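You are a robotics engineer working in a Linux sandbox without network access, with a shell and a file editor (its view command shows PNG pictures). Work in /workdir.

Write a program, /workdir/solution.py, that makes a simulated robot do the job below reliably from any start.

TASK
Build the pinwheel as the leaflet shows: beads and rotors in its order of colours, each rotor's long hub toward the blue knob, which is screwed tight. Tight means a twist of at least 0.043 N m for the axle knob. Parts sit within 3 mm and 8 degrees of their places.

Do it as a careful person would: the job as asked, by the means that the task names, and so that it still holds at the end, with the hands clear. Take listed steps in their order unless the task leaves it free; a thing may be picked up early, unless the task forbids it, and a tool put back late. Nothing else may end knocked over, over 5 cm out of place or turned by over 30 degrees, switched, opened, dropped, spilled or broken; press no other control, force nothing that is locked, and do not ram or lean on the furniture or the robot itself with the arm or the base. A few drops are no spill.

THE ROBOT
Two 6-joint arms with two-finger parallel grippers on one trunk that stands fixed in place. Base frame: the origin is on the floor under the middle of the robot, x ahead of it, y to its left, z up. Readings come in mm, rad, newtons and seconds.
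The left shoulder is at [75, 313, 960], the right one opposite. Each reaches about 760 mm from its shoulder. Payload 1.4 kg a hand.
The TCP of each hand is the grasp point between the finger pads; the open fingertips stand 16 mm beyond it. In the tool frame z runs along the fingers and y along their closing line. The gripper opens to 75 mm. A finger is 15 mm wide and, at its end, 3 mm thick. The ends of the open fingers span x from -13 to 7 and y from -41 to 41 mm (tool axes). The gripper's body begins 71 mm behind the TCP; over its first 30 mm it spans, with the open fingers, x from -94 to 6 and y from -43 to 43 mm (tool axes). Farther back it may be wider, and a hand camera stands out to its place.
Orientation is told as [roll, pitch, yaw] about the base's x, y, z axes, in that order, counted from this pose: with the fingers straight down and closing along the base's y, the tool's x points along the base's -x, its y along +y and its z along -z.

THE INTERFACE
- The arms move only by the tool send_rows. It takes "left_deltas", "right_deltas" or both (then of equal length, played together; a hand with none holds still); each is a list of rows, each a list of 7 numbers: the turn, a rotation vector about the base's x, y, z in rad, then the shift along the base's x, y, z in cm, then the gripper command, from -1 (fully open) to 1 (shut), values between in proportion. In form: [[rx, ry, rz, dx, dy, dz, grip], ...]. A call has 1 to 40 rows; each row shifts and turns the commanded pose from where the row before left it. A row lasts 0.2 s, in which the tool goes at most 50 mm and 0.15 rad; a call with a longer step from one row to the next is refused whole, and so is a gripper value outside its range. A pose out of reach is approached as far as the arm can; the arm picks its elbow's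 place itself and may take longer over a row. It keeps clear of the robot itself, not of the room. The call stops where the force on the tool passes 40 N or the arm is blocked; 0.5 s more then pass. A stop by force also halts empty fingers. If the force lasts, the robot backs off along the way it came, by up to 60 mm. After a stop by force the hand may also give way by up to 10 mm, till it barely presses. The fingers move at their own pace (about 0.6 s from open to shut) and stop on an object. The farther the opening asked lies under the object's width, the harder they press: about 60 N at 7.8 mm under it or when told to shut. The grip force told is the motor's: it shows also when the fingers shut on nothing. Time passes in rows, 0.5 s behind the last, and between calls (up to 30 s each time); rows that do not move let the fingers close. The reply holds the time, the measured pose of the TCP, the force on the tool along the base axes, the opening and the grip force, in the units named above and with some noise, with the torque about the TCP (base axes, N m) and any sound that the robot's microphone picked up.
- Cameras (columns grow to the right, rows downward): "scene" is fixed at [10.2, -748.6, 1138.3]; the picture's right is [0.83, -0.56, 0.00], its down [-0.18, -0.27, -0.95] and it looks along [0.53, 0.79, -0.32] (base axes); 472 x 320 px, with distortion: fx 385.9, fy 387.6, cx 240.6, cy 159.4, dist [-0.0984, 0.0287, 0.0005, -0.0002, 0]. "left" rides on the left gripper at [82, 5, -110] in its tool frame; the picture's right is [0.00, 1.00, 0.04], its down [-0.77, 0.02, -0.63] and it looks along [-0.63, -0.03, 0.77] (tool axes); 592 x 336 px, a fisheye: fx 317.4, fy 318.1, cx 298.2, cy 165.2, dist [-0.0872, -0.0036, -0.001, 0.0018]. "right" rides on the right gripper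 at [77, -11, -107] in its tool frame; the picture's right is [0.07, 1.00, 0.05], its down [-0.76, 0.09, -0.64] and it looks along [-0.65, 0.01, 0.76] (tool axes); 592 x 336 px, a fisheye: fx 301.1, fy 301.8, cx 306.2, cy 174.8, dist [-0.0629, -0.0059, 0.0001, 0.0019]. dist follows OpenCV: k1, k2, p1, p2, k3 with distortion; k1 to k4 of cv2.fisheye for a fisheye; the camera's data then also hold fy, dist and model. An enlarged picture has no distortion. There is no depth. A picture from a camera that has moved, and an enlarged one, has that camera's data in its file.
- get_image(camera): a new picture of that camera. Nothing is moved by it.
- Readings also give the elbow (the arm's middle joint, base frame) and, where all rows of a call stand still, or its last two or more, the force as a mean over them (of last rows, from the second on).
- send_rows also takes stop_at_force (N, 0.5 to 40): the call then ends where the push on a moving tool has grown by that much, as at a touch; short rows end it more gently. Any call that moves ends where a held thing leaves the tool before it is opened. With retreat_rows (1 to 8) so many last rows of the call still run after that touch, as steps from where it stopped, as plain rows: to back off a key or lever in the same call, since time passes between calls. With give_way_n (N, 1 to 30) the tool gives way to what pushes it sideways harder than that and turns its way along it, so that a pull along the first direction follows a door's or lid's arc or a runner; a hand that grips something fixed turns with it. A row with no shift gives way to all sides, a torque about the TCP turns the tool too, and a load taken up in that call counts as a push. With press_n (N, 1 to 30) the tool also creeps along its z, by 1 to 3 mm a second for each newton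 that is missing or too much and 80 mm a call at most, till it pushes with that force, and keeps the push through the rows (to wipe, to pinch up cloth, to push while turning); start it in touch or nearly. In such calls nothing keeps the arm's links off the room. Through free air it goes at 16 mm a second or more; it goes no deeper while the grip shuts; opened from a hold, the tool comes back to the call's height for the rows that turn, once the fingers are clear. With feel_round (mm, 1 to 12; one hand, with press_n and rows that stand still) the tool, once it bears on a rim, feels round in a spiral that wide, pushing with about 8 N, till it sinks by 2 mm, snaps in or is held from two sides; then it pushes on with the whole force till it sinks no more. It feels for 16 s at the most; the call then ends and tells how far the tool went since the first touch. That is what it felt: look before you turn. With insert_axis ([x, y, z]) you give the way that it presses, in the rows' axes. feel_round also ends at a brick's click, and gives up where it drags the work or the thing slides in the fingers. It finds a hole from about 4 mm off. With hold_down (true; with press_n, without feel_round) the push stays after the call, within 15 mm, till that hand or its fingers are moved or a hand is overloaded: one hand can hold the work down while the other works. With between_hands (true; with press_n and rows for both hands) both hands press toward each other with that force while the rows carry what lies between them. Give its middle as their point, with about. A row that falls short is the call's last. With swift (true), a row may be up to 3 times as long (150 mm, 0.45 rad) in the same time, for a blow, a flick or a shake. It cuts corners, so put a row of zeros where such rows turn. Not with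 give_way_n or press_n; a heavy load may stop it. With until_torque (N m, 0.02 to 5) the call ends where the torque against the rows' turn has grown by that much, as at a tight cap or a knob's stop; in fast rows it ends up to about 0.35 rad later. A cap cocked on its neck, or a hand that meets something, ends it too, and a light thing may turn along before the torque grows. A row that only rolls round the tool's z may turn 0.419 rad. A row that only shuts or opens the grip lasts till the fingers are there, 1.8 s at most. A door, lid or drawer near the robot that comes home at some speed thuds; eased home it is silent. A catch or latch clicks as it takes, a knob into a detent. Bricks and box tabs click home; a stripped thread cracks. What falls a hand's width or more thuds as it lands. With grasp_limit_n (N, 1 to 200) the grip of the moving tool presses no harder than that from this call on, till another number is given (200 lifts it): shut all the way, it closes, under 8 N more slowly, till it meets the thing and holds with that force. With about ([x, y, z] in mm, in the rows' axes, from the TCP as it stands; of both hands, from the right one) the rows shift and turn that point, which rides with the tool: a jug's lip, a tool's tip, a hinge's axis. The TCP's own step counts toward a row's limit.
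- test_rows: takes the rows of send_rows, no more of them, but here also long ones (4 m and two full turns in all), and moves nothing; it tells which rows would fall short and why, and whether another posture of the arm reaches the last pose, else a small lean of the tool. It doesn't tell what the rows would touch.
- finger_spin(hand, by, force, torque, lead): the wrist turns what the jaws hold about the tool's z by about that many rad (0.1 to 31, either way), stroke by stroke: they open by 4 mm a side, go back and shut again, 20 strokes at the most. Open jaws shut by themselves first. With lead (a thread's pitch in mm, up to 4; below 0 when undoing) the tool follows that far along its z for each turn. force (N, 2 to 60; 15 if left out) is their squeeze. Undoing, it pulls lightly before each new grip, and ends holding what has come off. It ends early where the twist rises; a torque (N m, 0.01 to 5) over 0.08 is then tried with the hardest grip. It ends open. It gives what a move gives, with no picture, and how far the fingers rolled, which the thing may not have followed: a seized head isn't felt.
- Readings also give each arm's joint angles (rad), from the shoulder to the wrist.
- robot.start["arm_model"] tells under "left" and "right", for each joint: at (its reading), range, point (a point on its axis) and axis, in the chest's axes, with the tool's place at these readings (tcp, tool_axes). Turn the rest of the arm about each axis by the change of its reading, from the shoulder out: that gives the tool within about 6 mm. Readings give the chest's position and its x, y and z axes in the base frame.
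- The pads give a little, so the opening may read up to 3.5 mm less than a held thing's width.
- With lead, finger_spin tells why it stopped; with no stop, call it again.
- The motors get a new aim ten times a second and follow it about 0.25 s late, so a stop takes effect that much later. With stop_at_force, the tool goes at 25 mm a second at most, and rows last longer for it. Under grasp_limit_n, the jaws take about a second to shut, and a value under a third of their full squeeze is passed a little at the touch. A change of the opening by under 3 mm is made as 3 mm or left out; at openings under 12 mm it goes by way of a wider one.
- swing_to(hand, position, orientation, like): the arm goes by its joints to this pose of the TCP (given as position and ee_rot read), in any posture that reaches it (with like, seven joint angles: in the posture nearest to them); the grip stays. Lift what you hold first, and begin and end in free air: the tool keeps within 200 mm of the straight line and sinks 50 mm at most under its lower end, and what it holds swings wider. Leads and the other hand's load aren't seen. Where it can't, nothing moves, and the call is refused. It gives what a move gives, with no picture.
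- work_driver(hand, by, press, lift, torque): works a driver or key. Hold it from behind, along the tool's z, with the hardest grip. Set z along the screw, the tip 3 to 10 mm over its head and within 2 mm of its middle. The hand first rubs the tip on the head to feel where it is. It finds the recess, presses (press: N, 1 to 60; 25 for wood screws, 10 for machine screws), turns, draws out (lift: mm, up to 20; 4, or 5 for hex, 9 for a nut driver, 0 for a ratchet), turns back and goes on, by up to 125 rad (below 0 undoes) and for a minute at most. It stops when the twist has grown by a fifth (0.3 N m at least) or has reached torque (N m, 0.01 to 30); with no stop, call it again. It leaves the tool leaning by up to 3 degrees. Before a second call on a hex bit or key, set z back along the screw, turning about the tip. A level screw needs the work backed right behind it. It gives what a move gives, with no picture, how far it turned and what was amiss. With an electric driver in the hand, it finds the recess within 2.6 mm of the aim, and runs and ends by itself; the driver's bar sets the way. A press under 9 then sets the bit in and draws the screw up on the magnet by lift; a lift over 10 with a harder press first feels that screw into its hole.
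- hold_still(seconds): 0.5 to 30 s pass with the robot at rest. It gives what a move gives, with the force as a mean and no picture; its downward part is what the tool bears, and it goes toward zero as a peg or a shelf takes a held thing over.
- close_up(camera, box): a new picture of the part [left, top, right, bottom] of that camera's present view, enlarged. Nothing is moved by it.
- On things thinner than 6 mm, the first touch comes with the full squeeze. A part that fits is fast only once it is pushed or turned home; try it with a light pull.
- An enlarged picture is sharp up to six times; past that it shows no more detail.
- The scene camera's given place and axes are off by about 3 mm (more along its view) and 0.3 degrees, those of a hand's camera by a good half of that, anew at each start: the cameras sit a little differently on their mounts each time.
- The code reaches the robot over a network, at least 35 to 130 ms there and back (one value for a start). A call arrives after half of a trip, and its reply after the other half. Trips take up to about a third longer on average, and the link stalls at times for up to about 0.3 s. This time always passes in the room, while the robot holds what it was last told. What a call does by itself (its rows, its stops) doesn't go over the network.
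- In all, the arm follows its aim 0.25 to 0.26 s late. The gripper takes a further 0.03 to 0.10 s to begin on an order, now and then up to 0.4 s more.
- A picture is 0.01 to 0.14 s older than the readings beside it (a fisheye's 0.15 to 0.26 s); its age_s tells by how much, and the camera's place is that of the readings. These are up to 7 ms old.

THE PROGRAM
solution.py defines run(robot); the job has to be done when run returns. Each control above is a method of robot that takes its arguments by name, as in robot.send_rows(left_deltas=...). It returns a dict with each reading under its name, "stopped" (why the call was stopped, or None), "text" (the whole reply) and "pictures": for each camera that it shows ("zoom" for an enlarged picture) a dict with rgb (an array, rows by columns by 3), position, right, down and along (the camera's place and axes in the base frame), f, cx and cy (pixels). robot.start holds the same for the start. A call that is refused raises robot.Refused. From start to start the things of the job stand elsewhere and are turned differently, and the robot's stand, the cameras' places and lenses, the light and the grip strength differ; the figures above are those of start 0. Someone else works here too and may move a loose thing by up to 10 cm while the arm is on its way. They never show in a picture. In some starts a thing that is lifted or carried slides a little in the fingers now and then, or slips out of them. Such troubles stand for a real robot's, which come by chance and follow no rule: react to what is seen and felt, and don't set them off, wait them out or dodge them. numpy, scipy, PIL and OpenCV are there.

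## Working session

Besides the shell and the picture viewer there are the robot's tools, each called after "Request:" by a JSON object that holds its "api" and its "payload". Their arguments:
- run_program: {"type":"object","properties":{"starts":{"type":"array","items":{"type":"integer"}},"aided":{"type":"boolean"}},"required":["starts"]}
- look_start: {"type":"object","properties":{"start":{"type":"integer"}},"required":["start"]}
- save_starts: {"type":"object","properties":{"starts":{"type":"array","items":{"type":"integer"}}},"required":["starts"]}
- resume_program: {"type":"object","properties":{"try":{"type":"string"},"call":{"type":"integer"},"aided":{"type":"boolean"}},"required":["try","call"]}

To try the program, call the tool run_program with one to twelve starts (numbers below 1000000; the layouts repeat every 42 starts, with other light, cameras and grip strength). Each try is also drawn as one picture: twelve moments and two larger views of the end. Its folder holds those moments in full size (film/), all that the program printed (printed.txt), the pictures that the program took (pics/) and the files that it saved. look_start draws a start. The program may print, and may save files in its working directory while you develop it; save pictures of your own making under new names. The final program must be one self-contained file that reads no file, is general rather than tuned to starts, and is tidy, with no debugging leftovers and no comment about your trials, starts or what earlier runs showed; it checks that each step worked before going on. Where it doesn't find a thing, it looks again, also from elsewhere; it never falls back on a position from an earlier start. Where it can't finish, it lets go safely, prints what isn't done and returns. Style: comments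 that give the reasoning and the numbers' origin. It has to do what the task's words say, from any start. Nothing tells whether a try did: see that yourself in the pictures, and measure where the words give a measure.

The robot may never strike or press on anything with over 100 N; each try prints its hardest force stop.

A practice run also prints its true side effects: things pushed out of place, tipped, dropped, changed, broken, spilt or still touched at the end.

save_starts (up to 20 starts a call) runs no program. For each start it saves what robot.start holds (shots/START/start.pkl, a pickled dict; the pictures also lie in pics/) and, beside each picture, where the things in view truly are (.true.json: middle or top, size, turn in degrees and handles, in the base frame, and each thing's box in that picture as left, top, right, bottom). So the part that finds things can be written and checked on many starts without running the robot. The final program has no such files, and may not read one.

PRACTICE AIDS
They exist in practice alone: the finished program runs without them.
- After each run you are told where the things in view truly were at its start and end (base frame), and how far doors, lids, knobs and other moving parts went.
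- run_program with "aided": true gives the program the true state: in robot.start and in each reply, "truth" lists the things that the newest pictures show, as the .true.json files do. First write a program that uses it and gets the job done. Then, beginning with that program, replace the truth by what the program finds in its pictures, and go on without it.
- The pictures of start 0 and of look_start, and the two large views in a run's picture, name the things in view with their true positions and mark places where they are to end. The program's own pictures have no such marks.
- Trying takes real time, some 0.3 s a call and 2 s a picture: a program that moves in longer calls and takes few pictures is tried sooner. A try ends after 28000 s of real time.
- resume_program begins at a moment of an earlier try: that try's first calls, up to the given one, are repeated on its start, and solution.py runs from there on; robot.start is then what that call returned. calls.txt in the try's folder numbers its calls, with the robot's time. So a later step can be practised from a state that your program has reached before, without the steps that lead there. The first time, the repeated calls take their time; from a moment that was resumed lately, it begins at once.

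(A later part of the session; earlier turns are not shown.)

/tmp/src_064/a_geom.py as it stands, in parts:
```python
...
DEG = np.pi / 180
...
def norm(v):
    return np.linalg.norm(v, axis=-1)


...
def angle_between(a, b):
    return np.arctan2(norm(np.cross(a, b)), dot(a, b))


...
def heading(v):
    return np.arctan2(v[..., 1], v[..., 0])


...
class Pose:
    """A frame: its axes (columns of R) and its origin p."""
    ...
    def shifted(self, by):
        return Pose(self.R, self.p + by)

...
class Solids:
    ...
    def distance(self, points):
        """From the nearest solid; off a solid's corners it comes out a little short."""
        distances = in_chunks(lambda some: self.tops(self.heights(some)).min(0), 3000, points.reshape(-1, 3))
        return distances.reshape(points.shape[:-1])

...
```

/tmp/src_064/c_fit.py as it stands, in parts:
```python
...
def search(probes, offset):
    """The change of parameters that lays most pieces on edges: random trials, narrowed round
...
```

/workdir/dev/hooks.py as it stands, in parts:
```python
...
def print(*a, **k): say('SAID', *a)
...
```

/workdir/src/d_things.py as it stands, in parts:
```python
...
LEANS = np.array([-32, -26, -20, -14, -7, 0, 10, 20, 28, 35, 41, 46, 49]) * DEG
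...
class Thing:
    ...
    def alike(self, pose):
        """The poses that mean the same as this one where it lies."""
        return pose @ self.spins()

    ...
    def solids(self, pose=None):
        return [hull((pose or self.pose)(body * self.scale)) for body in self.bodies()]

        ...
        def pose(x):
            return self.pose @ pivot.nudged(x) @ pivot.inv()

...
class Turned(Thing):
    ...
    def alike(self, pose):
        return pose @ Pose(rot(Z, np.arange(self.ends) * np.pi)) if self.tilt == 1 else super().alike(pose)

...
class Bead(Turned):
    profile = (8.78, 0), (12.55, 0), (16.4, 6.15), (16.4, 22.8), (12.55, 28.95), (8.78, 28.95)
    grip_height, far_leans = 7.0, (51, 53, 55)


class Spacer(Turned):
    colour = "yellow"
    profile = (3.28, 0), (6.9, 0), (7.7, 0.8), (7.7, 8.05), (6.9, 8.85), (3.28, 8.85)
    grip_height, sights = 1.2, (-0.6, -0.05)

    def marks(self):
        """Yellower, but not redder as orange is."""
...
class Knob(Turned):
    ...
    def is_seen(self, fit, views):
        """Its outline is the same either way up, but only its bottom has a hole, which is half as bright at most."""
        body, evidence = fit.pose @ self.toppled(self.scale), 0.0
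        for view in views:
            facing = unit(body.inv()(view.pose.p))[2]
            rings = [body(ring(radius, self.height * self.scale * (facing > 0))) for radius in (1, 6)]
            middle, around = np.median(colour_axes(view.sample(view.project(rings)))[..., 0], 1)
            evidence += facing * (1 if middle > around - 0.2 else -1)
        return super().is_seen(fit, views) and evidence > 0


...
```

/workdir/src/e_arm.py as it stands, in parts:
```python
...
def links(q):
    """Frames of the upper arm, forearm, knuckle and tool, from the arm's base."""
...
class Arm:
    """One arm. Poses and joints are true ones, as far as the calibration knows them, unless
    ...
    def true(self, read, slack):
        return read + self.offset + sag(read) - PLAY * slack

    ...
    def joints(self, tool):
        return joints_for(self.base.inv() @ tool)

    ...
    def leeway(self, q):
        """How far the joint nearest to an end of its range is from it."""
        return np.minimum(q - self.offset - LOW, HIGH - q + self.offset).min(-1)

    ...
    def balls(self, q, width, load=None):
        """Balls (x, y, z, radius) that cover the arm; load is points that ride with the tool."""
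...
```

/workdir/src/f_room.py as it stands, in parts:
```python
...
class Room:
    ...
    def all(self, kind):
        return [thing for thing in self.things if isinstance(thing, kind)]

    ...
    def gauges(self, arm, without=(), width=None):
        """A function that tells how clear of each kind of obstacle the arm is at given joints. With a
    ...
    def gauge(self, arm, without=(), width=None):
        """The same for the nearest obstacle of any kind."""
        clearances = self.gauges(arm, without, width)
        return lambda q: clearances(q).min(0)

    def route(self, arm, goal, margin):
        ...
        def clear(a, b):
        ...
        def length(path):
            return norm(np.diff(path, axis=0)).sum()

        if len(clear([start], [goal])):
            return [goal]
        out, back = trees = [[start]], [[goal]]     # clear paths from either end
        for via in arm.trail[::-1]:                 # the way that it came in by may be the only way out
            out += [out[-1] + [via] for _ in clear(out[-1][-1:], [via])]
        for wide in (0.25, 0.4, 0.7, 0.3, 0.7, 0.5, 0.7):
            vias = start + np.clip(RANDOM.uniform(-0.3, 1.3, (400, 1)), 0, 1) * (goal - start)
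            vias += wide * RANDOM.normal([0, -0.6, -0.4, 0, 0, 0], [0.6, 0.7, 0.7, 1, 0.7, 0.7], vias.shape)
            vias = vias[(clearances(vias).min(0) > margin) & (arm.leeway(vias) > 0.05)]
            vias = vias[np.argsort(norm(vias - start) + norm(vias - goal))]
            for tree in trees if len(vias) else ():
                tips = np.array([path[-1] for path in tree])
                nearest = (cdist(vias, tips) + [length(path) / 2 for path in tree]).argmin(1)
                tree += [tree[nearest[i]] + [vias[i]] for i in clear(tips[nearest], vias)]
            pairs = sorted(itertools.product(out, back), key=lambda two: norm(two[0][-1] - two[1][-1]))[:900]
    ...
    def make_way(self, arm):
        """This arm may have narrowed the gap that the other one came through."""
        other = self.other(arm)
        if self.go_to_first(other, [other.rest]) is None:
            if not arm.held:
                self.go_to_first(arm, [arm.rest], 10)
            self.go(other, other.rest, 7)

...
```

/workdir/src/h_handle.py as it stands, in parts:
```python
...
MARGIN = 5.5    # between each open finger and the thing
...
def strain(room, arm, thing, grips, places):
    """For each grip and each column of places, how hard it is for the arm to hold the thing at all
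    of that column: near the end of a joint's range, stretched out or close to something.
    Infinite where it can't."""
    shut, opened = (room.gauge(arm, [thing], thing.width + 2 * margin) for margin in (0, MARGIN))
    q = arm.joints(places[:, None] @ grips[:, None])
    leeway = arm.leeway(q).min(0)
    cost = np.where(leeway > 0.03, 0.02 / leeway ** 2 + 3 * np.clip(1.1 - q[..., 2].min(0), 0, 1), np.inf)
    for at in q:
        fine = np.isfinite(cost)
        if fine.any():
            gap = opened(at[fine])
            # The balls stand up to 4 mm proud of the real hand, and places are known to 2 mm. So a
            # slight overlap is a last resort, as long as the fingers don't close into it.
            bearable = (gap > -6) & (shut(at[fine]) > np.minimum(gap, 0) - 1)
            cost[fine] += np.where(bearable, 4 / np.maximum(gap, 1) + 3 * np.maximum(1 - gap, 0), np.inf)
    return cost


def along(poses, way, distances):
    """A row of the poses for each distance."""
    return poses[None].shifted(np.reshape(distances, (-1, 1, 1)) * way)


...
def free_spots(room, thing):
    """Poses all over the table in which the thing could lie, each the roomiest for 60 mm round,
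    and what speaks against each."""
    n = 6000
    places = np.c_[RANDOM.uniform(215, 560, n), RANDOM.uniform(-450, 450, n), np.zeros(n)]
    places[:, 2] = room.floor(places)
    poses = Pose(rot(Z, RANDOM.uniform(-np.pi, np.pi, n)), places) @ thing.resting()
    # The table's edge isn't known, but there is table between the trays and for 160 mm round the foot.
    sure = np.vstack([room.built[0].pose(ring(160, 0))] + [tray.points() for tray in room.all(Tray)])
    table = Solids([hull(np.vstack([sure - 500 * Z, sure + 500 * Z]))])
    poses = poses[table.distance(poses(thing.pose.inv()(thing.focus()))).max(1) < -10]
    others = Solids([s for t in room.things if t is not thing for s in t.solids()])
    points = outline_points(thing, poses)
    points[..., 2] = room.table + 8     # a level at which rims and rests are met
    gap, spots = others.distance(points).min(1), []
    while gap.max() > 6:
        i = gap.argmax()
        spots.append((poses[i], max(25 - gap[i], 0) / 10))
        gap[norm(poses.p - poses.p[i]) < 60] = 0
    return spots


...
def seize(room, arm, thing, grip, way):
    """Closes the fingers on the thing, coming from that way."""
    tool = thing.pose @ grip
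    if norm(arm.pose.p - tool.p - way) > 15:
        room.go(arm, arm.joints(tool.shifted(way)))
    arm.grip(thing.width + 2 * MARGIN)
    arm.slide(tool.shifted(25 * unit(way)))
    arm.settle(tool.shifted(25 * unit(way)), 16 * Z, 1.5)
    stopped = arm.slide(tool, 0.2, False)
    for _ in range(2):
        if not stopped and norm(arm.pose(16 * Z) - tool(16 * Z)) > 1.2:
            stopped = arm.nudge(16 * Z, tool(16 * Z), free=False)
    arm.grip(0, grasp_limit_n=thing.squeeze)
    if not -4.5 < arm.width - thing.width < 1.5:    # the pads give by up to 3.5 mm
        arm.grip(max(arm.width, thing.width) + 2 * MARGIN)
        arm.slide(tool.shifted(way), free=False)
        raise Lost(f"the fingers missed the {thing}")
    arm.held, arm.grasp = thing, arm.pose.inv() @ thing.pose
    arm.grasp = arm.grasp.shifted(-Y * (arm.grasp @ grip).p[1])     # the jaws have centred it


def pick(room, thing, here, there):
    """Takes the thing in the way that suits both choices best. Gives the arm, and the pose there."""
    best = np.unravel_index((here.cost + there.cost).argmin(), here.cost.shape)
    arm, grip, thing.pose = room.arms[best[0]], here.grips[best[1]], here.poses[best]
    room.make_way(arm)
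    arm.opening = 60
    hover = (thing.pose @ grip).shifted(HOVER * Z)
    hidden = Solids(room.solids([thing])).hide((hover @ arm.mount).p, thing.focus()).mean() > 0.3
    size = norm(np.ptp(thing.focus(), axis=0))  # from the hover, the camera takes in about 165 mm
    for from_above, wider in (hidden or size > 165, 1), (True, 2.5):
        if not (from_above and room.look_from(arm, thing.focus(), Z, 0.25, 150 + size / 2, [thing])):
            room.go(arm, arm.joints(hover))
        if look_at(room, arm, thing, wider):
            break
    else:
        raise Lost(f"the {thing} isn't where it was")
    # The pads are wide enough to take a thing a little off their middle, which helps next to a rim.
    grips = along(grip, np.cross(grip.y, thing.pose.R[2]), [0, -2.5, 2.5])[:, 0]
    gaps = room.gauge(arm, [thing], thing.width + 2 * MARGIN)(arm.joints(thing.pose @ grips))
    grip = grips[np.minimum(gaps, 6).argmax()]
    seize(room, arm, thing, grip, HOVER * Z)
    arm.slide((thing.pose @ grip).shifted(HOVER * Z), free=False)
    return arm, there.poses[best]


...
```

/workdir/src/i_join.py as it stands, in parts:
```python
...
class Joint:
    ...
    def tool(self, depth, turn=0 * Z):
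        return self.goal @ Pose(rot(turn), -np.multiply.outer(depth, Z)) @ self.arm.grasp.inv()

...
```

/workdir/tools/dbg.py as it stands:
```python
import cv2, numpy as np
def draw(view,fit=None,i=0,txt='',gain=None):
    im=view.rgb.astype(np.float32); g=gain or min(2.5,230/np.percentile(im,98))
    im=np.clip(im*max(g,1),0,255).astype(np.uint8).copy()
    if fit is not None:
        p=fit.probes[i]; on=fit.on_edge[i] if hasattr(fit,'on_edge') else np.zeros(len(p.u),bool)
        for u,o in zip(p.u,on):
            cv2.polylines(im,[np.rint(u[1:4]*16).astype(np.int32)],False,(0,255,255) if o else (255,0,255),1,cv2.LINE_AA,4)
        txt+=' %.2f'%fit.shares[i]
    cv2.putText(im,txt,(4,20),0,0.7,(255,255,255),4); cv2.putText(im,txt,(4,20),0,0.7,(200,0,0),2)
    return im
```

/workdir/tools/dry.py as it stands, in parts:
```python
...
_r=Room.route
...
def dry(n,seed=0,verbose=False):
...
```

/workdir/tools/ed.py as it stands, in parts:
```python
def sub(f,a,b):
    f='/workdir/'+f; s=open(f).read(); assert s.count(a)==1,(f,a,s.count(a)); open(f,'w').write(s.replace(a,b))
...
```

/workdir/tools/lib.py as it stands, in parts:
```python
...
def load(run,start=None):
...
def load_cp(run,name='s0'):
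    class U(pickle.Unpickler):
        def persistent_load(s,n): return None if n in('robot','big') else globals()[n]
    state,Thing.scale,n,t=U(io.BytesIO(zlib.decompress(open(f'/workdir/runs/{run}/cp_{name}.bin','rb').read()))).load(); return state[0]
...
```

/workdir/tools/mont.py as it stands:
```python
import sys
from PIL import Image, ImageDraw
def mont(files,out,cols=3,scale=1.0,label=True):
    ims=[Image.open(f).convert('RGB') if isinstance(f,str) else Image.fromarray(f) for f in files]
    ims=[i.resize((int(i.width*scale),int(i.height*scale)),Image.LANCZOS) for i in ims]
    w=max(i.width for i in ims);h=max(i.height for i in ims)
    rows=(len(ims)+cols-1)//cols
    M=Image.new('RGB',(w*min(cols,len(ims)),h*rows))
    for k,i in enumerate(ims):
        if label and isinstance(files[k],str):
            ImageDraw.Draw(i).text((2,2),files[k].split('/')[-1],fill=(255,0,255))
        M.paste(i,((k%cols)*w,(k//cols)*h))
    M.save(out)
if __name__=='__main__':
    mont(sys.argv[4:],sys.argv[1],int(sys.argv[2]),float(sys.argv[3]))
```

```bash
cd /workdir && cat > /tmp/d5.py <<'EOF'
exec(open('/workdir/tools/lib.py').read())
run='070_start27'
L=pickle.load(open(f'/workdir/runs/{run}/log.pkl','rb'))
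room=load_cp(run,'s1')
for t in room.things: print(t, t.pose.p, round(heading(t.pose.x)/DEG), getattr(t,'span',None))
th=[b for b in room.all(Bead) if b.colour=='green'][0]
for n,side,st,aim,read,w in L['wrench']:
    if 168<=n<=177 or 221<=n<=235:
        a=getattr(room,side); q=a.true(read,np.zeros(6)); T=a.tool(q)
        b,r=a.balls(q,42)
        gaps={str(t):(Solids(t.solids()).distance(b)-r).min() for t in room.things}
        print(n,side,T.p.round(),'cam',(T@a.mount).p.round(),'lag',(links(aim)[3].p-links(read)[3].p).round(1),'F',w[:3],{k:round(v) for k,v in gaps.items() if v<15})
EOF
python /tmp/d5.py; python tools/mont.py /tmp/m.png 3 0.8 runs/070_start27/f0224_Bead.jpg runs/070_start27/f026[7-9]_Bead.jpg runs/070_start27/f0270_Bead.jpg runs/070_start27/film/04_365s.png runs/070_start27/film/05_570s.png
```

```text
brown foot [ 521.66 -256.47  772.77] 19 None
wooden sticktray [458.65  31.92 742.04] -12 132.59301993098424
wooden stick [ 522.87 -256.07  749.32] 109 None
green bead [594.8  112.22 748.71] 0 None
white bead [496.52 124.03 746.63] 0 None
orange bead [389.65 139.47 747.47] 0 None
yellow spacer [355.8   78.5  747.86] 0 None
yellow spacer [443.95  35.98 747.58] 0 None
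white leaflet [ 653.66 -236.93  744.  ] -4 None
wooden tray [ 392.19 -491.44  742.54] -6 151.45697144873236
green rotor [ 303.2  -380.51  749.45] 50 38.0
white rotor [ 298.03 -572.46  750.67] 10 52.5
orange rotor [ 461.39 -438.27  749.72] 10 67.0
blue knob [ 322.4  -489.03  750.44] 0 None
brown block [390.12   3.15 747.61] 4 None
168 left [ 346.  299. 1070.] cam [ 237.  302. 1145.] lag [-2.7 -1.1 -2.3] F [ 1.9 -1.   2. ] {}
169 right [487. -39. 879.] cam [ 442.  -46. 1004.] lag [ 2.   3.2 -0.6] F [-4.5 -1.9  0.3] {}
171 right [443. -49. 814.] cam [329. -19. 875.] lag [ 2.4 -0.1  3.2] F [ 3.5  2.8 -1.1] {}
172 right [444. -49. 815.] cam [329. -19. 874.] lag [1.6 0.2 3. ] F [ 0.3  0.1 -1.8] {}
173 right [444. -49. 796.] cam [329. -19. 856.] lag [ 0.5  1.9 -2.4] F [ 0.7 -0.5  1.9] {}
174 right [443. -48. 770.] cam [329. -17. 830.] lag [ 1.3 -0.3 -1.5] F [-1.6 -1.1  2.4] {'wooden sticktray': 14, 'brown block': 15}
175 right [443. -47. 770.] cam [329. -16. 829.] lag [ 1.1 -0.7 -1.4] F [-0.3 -1.8  2.6] {'wooden sticktray': 13, 'brown block': 14}
176 right [443. -51. 813.] cam [329. -20. 874.] lag [-0.8 -0.3  4.6] F [ 0.4  0.3 -1.5] {}
177 right [ 517. -247.  891.] cam [ 503. -188. 1009.] lag [ 0.8 -0.7  1.7] F [-4.8 -3.8  1.7] {'wooden stick': 13}
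221 right [ 452. -231.  931.] cam [ 412. -303. 1035.] lag [-2.4  0.5  2.4] F [-0.1  0.4 -1.6] {}
223 right [591. 106. 821.] cam [530. -10. 833.] lag [-1.3  2.4 -1.1] F [-7.3 -5.   1.8] {}
225 right [592. 107. 821.] cam [530.  -9. 833.] lag [-1.7  1.4 -1. ] F [-0.3 -0.3  1.1] {}
226 right [600. 102. 799.] cam [538. -15. 813.] lag [-2.3 -1.2 -3.9] F [-8.4 -4.9  1.3] {'green bead': 8}
227 right [599. 101. 796.] cam [537. -15. 811.] lag [ 0.9 -0.2 -0.4] F [2.2 2.3 1.1] {'green bead': 5}
228 right [601. 101. 773.] cam [538. -15. 786.] lag [-0.9  1.7 -2.1] F [-3.  -1.7  2.2] {'wooden sticktray': 8, 'green bead': -6, 'brown block': 13}
229 right [599. 103. 771.] cam [537. -13. 783.] lag [-1.2 -1.2 -0.6] F [ 1.6  0.4 -1.2] {'wooden sticktray': 6, 'green bead': -4, 'brown block': 11}
230 right [600. 103. 771.] cam [538. -14. 783.] lag [-0.8 -0.   3.7] F [ 1.9  1.3 -1.6] {'wooden sticktray': 6, 'green bead': -5, 'brown block': 12}
231 right [599. 102. 773.] cam [537. -15. 784.] lag [0.3 0.2 1.9] F [5.4 4.6 0.5] {'wooden sticktray': 7, 'green bead': -4, 'brown block': 12}
232 right [598.  99. 817.] cam [536. -17. 832.] lag [0.5 1.  3.5] F [-4.9 -2.  -3.1] {}
233 right [ 511. -260.  972.] cam [ 387. -307.  983.] lag [ 1.3 -2.1  3.4] F [ 4.1  1.  -0.2] {}
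234 right [ 510. -260.  955.] cam [ 387. -307.  966.] lag [1.8 1.1 0.8] F [0.5 0.4 2.2] {'wooden stick': 15}
235 left [ 401. -188.  933.] cam [ 289. -207. 1001.] lag [ 1.  -1.3 -4. ] F [-0.7 -0.2  1.7] {}
```

View /tmp/m.png

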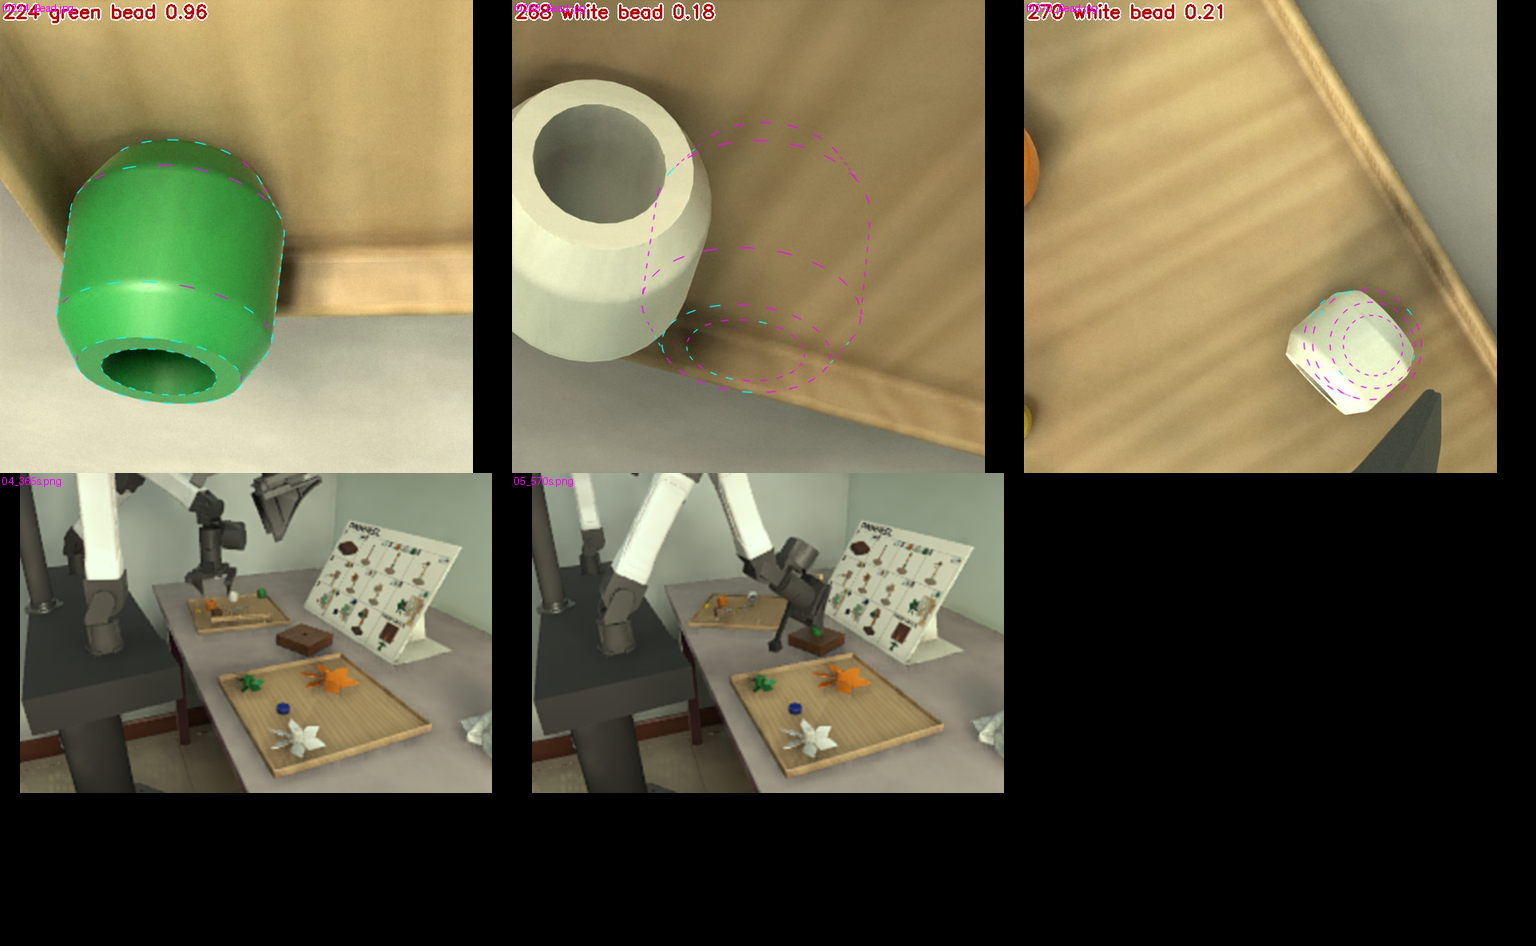

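```bash
cd /workdir && cat > /tmp/d6.py <<'EOF'
import glob,re,numpy as np,collections
D=collections.defaultdict(list)
for f in glob.glob('/workdir/runs/0[5-7]*/log.txt'):
    for l in open(f):
        m=re.search(r'picked \w+ (\w+) .* w ([\d.]+) ([\d.]+) cost ([\d.]+)',l)
        if m: D[m[1]].append((float(m[2])-float(m[3]),f.split('/')[3],float(m[4])))
for k,v in D.items():
    v.sort(); a=np.array([x[0] for x in v]); print(k,len(a),np.percentile(a,[0,1,50,95,99]).round(1),[(round(x[0],1),x[1],x[2]) for x in v[-4:]])
exec(open('/workdir/tools/lib.py').read())
run='070_start22'
L=pickle.load(open(f'/workdir/runs/{run}/log.pkl','rb'))
room=load_cp(run,'s1')
for n,side,st,aim,read,w in L['wrench']:
    a=getattr(room,side); a.read=read
    if n>205: print(n,side,a.q,a.pose.p)
for (s,R,p),t in zip(L['things'],room.things): t.pose=Pose(R,p)
th=[b for b in room.all(Bead) if b.colour=='green'][0]; print(th.pose.p)
room.unknown=room.unknown+th.solids()
for a in room.arms:
    a.width=45; print(a.side,a.rest,room.gauges(a)(np.array([a.q,a.rest])).T)
for t in room.things: print(t,t.pose.p)
EOF
python /tmp/d6.py; grep -n "picked\|DROP\|TEXT" runs/070_start22/log.txt | cut -c1-200
```

```text
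stick 189 [-1.4 -1.3 -0.9 -0.8 -0.8] [(-0.8, '062_start347', 1.2), (-0.8, '062_start347', 1.6), (-0.8, '062_start351', 2.4), (-0.8, '063_start378', 1.8)]
bead 466 [-4.3 -3.2 -1.6 -0.8 -0.7] [(-0.7, '053_start58', 2.7), (-0.6, '051_start84', 3.6), (-0.6, '060_start267', 3.0), (0.9, '070_start27', 5.7)]
block 221 [-1.1 -1.1 -0.9 -0.7 -0.6] [(-0.6, '053_start102', 5.7), (-0.6, '055_start126', 4.3), (-0.6, '057_start168', 0.9), (-0.5, '055_start140', 3.8)]
spacer 374 [-2.2 -2.1 -1.4 -0.9 -0.9] [(-0.8, '060_start270', 5.4), (-0.8, '063_start384', 5.2), (-0.8, '053_start85', 4.4), (-0.8, '055_start126', 2.4)]
rotor 445 [-2.5 -2.4 -1.4 -1.  -0.9] [(-0.9, '063_start380', 2.3), (-0.9, '063_start380', 2.3), (-0.8, '055_start130', 3.1), (-0.7, '060_start266', 2.8)]
knob 189 [-3.1 -2.6 -1.8 -1.6 -1.6] [(-1.6, '063_start383', 3.6), (-1.6, '063_start384', 3.9), (-1.6, '069_start21', 4.4), (-1.5, '063_start355', 3.6)]
206 right [-0.09  0.95  1.41  1.24  0.86  1.01] [ 426.79 -180.32  861.9 ]
207 right [-0.    0.45  1.64  1.18  0.57  0.59] [ 367.95 -186.86  939.72]
209 right [ 0.54  0.1   1.81  0.67 -0.42  1.87] [ 442.39  -99.03 1005.81]
211 right [ 1.2   1.03  1.09  0.34 -0.2   0.27] [290.21 257.71 810.79]
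213 right [ 1.2   1.03  1.09  0.33 -0.2   0.27] [290.42 258.72 810.68]
214 right [ 1.2   1.05  1.15  0.27 -0.21  0.27] [289.51 252.17 788.57]
215 right [ 1.2   1.1   1.16  0.21 -0.21  0.27] [288.   251.6  762.08]
216 right [ 1.2   1.1   1.16  0.21 -0.21  0.27] [289.19 251.61 762.49]
217 right [ 1.2   1.1   1.16  0.21 -0.21  0.27] [289.09 251.71 762.59]
218 right [ 1.2   1.09  1.16  0.21 -0.21  0.27] [288.19 251.81 762.68]
219 right [ 1.2   1.02  1.12  0.33 -0.21  0.27] [290.53 250.79 806.19]
220 right [ 1.2   1.02  1.12  0.33 -0.21  0.27] [290.63 250.79 806.19]
222 right [ 1.2   1.02  1.12  0.33 -0.21  0.27] [290.73 250.79 806.19]
[296.54 261.16 784.44]
left [0.04 0.   1.5  1.3  0.   0.  ] [[ 83.31  65.83 236.75 236.75]
 [ 83.01  65.83 236.94 236.94]]
right [-0.3  0.   1.5  1.3  0.   0. ] [[ 83.31  24.53   1.4    1.4 ]
 [495.86  65.93 160.71 272.8 ]]
brown foot [ 416.81 -139.98  772.98]
white leaflet [ 588.57 -100.2   741.04]
wooden sticktray [437.27 128.54 740.85]
wooden stick [ 417.53 -139.4   748.03]
green bead [296.54 261.16 784.44]
white bead [471.63 203.09 746.45]
orange bead [638.93 204.97 742.3 ]
yellow spacer [357.49 223.35 746.78]
yellow spacer [325.51  90.23 745.75]
wooden tray [ 290.47 -368.36  742.03]
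green rotor [ 217.85 -274.8   746.41]
white rotor [ 221.22 -438.36  747.01]
orange rotor [ 329.92 -317.47  747.45]
blue knob [ 471.56 -477.06  742.51]
brown block [393.26 111.64 748.33]
5:[174  382] picked wooden stick right [11.9 -0.  93.5] [-0.8  0.  -0.6] w 10.6 11.8 cost 2.0
11:[219  460] picked green bead right [-12.2  -0.   21.8] [ 0.7 -0.  -0.8] w 30.5 33.6 cost 3.2
12:[219  460] DROP green bead [296.4 261.2 784.4] [0. 0. 1.]
```

```bash
cd /workdir && sed -n '/CHECKPOINT s10/,$p' runs/070_start73/log.txt | cut -c1-170 | head -48; ls runs/070_start73/f09[1-9]*Knob.jpg | tr '\n' ' '; python tools/mont.py /tmp/m.png 5 0.5 $(ls runs/070_start73/f09[1-8]*Knob.jpg | head -15)
```

```text
[859 1755] CHECKPOINT s10
[868 1772] picked blue knob right [-8.   0.  18.8] [ 0.5  0.  -0.9] w 22.7 24.7 cost 4.1
[869 1777] DROP blue knob [ 417.5 -329.1  911.7] [-0.3 -1.  -0. ]
[870 1778] TEXT heard: thud
[872 1782] SAID the blue knob slipped out of the fingers; starting that step afresh
[884 1807]   lying blue knob 1 2 {0: '0.94/0.76', 2: '0.96/0.76', 1: '0.62/0.42'}
[886 1818]   lying blue knob 2 2 {0: '0.96/0.76', 2: '0.98/0.77', 1: '0.53/0.35'}
[886 1818] found again blue knob tilt 2 [ 381.1 -279.1  740.6] z[ -1.   0. 100.] was [ 417.3 -328.9  912.4] z[-27. -96.  -4.]
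[894 1841] picked blue knob right [ 9.1  0.  17.3] [-0.7  0.  -0.7] w 23.0 24.7 cost 2.3
[909 1877]   lying blue knob 1 1 {0: '0.56/0.38', 2: '0.39/0.31', 1: '0.94/0.74'}
[911 1882]   lying blue knob 2 1 {0: '0.47/0.33', 2: '0.47/0.34', 1: '0.97/0.77'}
[911 1882] found again blue knob tilt 1 [ 328.3 -393.1  744.9] z[ -3.  -7. 100.] was [ 337.3 -381.6  758.3] z[-35. -90.  26.]
[919 1902] picked blue knob right [ 1.2 -0.  18.8] [-0.1  0.  -1. ] w 23.0 24.7 cost 1.1
[927 1917] SAID the blue knob isn't where it was; starting that step afresh
[937 1936]   lying blue knob 1 1 {0: '0.32/0.27', 2: '0.37/0.24', 1: '0.85/0.66'}
[939 1942]   lying blue knob 2 1 {0: '0.28/0.27', 2: '0.46/0.29', 1: '0.85/0.69'}
[939 1942] found again blue knob tilt 1 [ 260.6 -414.7  743.3] z[ -5.   1. 100.] was [ 260.4 -414.4  745.4] z[  0.   0. 100.]
[943 1951] SAID the blue knob isn't where it was; starting that step afresh
[953 1968]   lying blue knob 1 1 {0: '0.32/0.30', 2: '0.43/0.25', 1: '0.83/0.67'}
[955 1973]   lying blue knob 2 1 {0: '0.34/0.28', 2: '0.51/0.30', 1: '0.88/0.63'}
[955 1973] found again blue knob tilt 1 [ 259.6 -414.9  744.3] z[ -2.   0. 100.] was [ 260.6 -414.7  743.3] z[ -5.   1. 100.]
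[959 1984] SAID the blue knob isn't where it was; starting that step afresh
[969 2001]   lying blue knob 1 1 {0: '0.29/0.26', 2: '0.39/0.26', 1: '0.82/0.65'}
[971 2006]   lying blue knob 2 1 {0: '0.25/0.26', 2: '0.35/0.25', 1: '0.82/0.64'}
[971 2006] found again blue knob tilt 1 [ 258.8 -415.5  744.7] z[ -3.   0. 100.] was [ 259.6 -414.9  744.3] z[ -2.   0. 100.]
[971 2006] SAID no grip suits the blue knob; starting that step afresh
[983 2030]   lying blue knob 1 1 {0: '0.32/0.21', 2: '0.48/0.27', 1: '0.81/0.69'}
[985 2036]   lying blue knob 2 1 {0: '0.35/0.29', 2: '0.47/0.30', 1: '0.81/0.68'}
[985 2036] found again blue knob tilt 1 [ 261.  -414.6  743.8] z[ -5.   1. 100.] was [ 258.8 -415.5  744.7] z[ -3.   0. 100.]
[989 2046] SAID the blue knob isn't where it was; starting that step afresh
[1001 2072]   lying blue knob 1 1 {0: '0.41/0.28', 2: '0.44/0.27', 1: '0.88/0.65'}
[1003 2077]   lying blue knob 2 1 {0: '0.38/0.28', 2: '0.51/0.31', 1: '0.83/0.68'}
[1003 2077] found again blue knob tilt 1 [ 259.2 -414.8  744.8] z[ -3.   0. 100.] was [ 261.  -414.6  743.8] z[ -5.   1. 100.]
[1003 2077] SAID no grip suits the blue knob; starting that step afresh
[1013 2102]   lying blue knob 1 1 {0: '0.24/0.16', 2: '0.39/0.25', 1: '0.81/0.67'}
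[1015 2107]   lying blue knob 2 1 {0: '0.32/0.28', 2: '0.41/0.27', 1: '0.88/0.71'}
[1015 2107] found again blue knob tilt 1 [ 259.3 -415.6  744.3] z[ -5.   0. 100.] was [ 259.2 -414.8  744.8] z[ -3.   0. 100.]
[1015 2107] SAID no grip suits the blue knob; starting that step afresh
[1027 2133]   lying blue knob 1 1 {0: '0.41/0.27', 2: '0.48/0.25', 1: '0.79/0.58'}
[1029 2138]   lying blue knob 2 1 {0: '0.25/0.26', 2: '0.44/0.26', 1: '0.79/0.61'}
[1029 2138] found again blue knob tilt 1 [ 259.9 -414.6  743.8] z[ -1.   0. 100.] was [ 259.3 -415.6  744.3] z[ -5.   0. 100.]
[1029 2138] SAID no grip suits the blue knob; starting that step afresh
[1041 2166]   lying blue knob 1 1 {0: '0.35/0.27', 2: '0.43/0.27', 1: '0.91/0.67'}
[1043 2172]   lying blue knob 2 1 {0: '0.37/0.30', 2: '0.46/0.28', 1: '0.86/0.69'}
[1043 2172] found again blue knob tilt 1 [ 259.9 -413.7  744.7] z[ -1.   0. 100.] was [ 259.9 -414.6  743.8] z[ -1.   0. 100.]
[1043 2172] Traceback (most recent call last):
  File "solution.py", line 2600, in build
    if not BLOB: return _build(room)
runs/070_start73/f0911_Knob.jpg runs/070_start73/f0913_Knob.jpg runs/070_start73/f0925_Knob.jpg runs/070_start73/f0927_Knob.jpg runs/070_start73/f0937_Knob.jpg runs/070_start73/f0939_Knob.jpg runs/070_start73/f0941_Knob.jpg runs/070_start73/f0943_Knob.jpg runs/070_start73/f0953_Knob.jpg runs/070_start73/f0955_Knob.jpg runs/070_start73/f0957_Knob.jpg runs/070_start73/f0959_Knob.jpg runs/070_start73/f0969_Knob.jpg runs/070_start73/f0971_Knob.jpg runs/070_start73/f0983_Knob.jpg runs/070_start73/f0985_Knob.jpg runs/070_start73/f0987_Knob.jpg runs/070_start73/f0989_Knob.jpg 
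```

View /tmp/m.png

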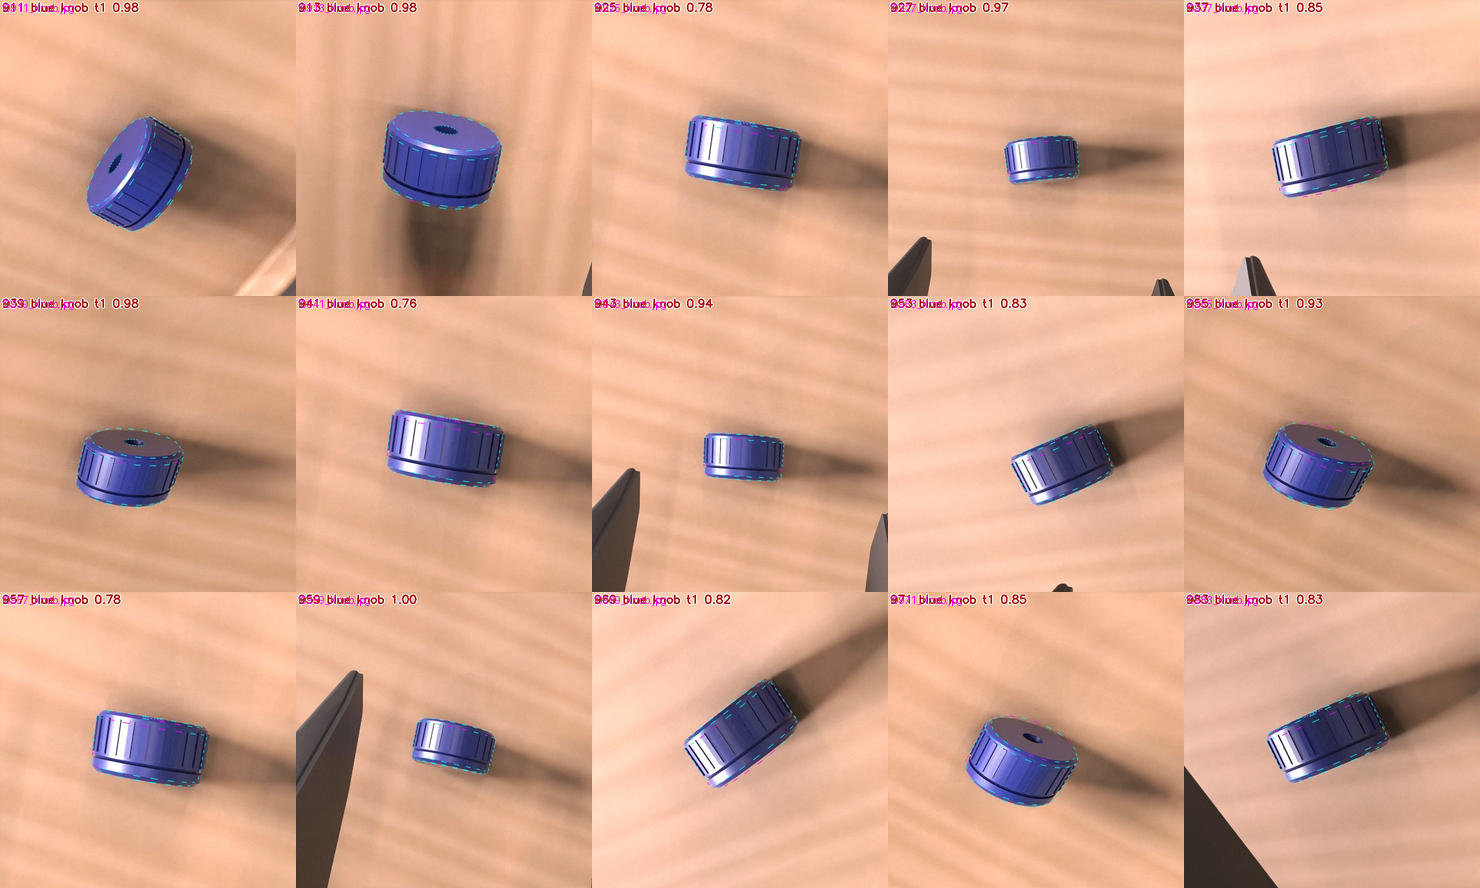

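```bash
cd /workdir && cp -r src /tmp/src_070 && cat > /tmp/e4.py <<'EOF'
exec(open('/workdir/tools/ed.py').read())
f='src/d_things.py'
sub(f,"""        \"\"\"Its outline is the same either way up, but only its bottom has a hole, which is half as bright at most.\"\"\"""",
"""        \"\"\"Its outline is the same either way up, but only its bottom has a hole, which is half as
        bright at most. A face that is seen nearly edge-on tells nothing.\"\"\"""")
sub(f,"evidence += facing * (1 if middle > around - 0.2 else -1)","evidence += facing * (abs(facing) > 0.3) * (1 if middle > around - 0.2 else -1)")
sub(f,"and evidence > 0\n","and evidence >= 0\n")
sub(f,"""    grip_height, far_leans = 7.0, (51, 53, 55)
""","""    grip_height, far_leans = 7.0, (51, 53, 55)

    def grips(self):
        \"\"\"Next to a tray's rim, which stands 10 mm high, it is better taken by its upper half.\"\"\"
        grips, costs = super().grips()
        both = np.r_[:len(costs), :0 if self.tilt else len(LEANS)]
        higher = np.arange(len(both)) >= len(costs)
        return grips[both].shifted(np.outer(8 * higher, Z)), costs[both] + 2 * higher
""")
f='src/h_handle.py'
sub(f,"""    shut, opened = (room.gauge(arm, [thing], thing.width + 2 * margin) for margin in (0, MARGIN))
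""","""    shut, opened = room.gauge(arm, [thing, *room.built], thing.width), room.gauge(arm, [thing], thing.width + 2 * MARGIN)
""")
sub(f,"""            # slight overlap is a last resort, as long as the fingers don't close into it.
            bearable = (gap > -6) & (shut(at[fine]) > np.minimum(gap, 0) - 1)""",
"""            # slight overlap is a last resort; but fingers that close toward a rim might take the tray along.
            bearable = (gap > -6) & (shut(at[fine]) > np.minimum(gap, 5) - 0.5)""")
sub(f,"""    \"\"\"Poses all over the table in which the thing could lie, each the roomiest for 60 mm round,
    and what speaks against each.\"\"\"""","""    \"\"\"Poses all over the table in which the thing could lie, each the roomiest for 60 mm and
    60 degrees round, and what speaks against each.\"\"\"""")
sub(f,"""        gap[norm(poses.p - poses.p[i]) < 60] = 0
""","""        turn = angle_between(poses.y[:, None], thing.alike(poses[i]).y).min(1)
        gap[(norm(poses.p - poses.p[i]) < 60) & (turn < 60 * DEG)] = 0
""")
sub(f,"""    if not -4.5 < arm.width - thing.width < 1.5:    # the pads give by up to 3.5 mm
""","""    if not -4.5 < arm.width - thing.width < 0.3:    # the pads give by 0.5 to 3.5 mm
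""")
sub(f,"""    # The pads are wide enough to take a thing a little off their middle, which helps next to a rim.
    grips = along(grip, np.cross(grip.y, thing.pose.R[2]), [0, -2.5, 2.5])[:, 0]
    gaps = room.gauge(arm, [thing], thing.width + 2 * MARGIN)(arm.joints(thing.pose @ grips))
    grip = grips[np.minimum(gaps, 6).argmax()]
""","")
sub(f,"""    room.make_way(arm)
    arm.opening = 60
""","""    # The pads are wide enough to take a thing a little off their middle, which helps next to a rim.
    grips = along(grip, np.cross(grip.y, thing.pose.R[2]), [0, -2.5, 2.5])[:, 0]
    gaps = room.gauge(arm, [thing], thing.width + 2 * MARGIN)(arm.joints(thing.pose @ grips))
    grip = grips[np.minimum(gaps, 6).argmax()]
    room.make_way(arm)
    arm.opening = 60
""")
f='src/f_room.py'
sub(f,"""        for wide in (0.25, 0.4, 0.7, 0.3, 0.7, 0.5, 0.7):
""","""        withdrawn = arm.joints(arm.pose.shifted(np.kron([[25], [50]], [Z, -arm.pose.z])))   # from what is between the fingers
        out += [[start, withdrawn[i]] for i in clear([start], withdrawn) if arm.leeway(withdrawn[i]) > 0]
        for wide in (0.25, 0.4, 0.7, 0.3, 0.7, 0.5, 0.7):
""")
EOF
python /tmp/e4.py; cat > /tmp/d7.py <<'EOF'
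import sys; a0=sys.argv[1:]; sys.argv=sys.argv[:1]
exec(open('/workdir/tools/dry.py').read())
# a slip at many moments of each carry: can the arm still leave?
RES=[]; _follow=Arm.follow; BUSY=[0]; RM=[None]; _layout=layout
def layout(*a): RM[0]=_layout(*a); return RM[0]
def follow(self,path,*a,**k):
    if self.held and not BUSY[0] and np.abs(np.atleast_2d(path)[-1]-self.q).max()>0.12 and not isinstance(self.held,Knob):
        room=RM[0]; P=np.vstack([self.q,path]); th=self.held; keep=self.read,self.width,th.pose,room.unknown
        if norm(th.pose.p[:2]-room.built[0].pose.p[:2])>160:
            i=np.random.randint(len(P)-1); q=P[i]+np.random.uniform()*(P[i+1]-P[i])
            self.read=q-(self.q-self.read); th.pose=self.pose@self.grasp; self.held=None; self.width=th.width+14; room.unknown=room.unknown+th.solids()
            try: _r(room,self,self.rest,20); RES.append(1)
            except NoWay as e:
                try: _r(room,self,self.rest,7); RES.append(0.5)
                except NoWay as e: RES.append(0); print('trapped',th,self.q,room.gauges(self)(self.q[None]).T,flush=True)
            self.read,self.width,th.pose,room.unknown=keep; self.held=th
    return _follow(self,path,*a,**k)
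Arm.follow=follow
for a in a0: dry(*map(int,a.split(':'))); print(RES.count(1),RES.count(0.5),RES.count(0))
EOF
(python /tmp/d7.py 22 27 5 > /tmp/o1.txt 2>&1 &  python /tmp/d7.py 31 30 1 > /tmp/o2.txt 2>&1; wait); tail -n 20 /tmp/o1.txt /tmp/o2.txt
```

```text
Still running in the background as job /tmp/bash_jobs.1000/8ccbe4546257 (pid 23810).
```

```bash
cat /tmp/o1.txt /tmp/o2.txt; ps aux --sort=-%cpu | head -4 | cut -c1-130; nproc; free -m
```

```text
22 0 [ 424. -143.] ok 187s |sti r1.9 |bea l2.8 |bea l2.7 |bea r3.0 |blo l1.6 r2.5 |spa l4.8 |rot r3.5 |rot r3.5 |rot r3.7 |spa l5.9 |kno r3.7 arc -40 80
16 3 0
27 0 [ 532. -253.] ok 193s |sti r2.0 |bea r2.7 |bea r3.0 |bea l3.5 r2.9 |blo l0.9 r2.6 |spa l4.7 |rot r3.0 |rot r3.1 |rot r3.9 |spa l6.7 |kno r3.2 arc -65 70
the white rotor isn't seen at the brown block; starting that step afresh
31 0 [ 465. -197.] ok 188s |sti r1.8 |bea r4.9 |bea r3.1 |bea r2.3 |blo r2.8 |spa r5.9 |rot r5.1 |rot r4.4 r4.2 |rot r4.8 |spa l4.2 |kno r5.1 arc -29 65
21 1 0
30 0 [ 499. -291.] ok 184s |sti r2.3 |bea l3.5 r2.4 |bea r3.1 |bea r2.5 |blo r1.2 r2.8 |spa l5.0 |rot r3.8 |rot r3.9 |rot r3.9 |spa l5.1 |kno r4.6 arc -35 75
USER       PID %CPU %MEM    VSZ   RSS TTY      STAT START   TIME COMMAND
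2
               total        used        free      shared  buff/cache   available
Mem:            3984         604        3070          13         606        3380
Swap:              0           0           0
```

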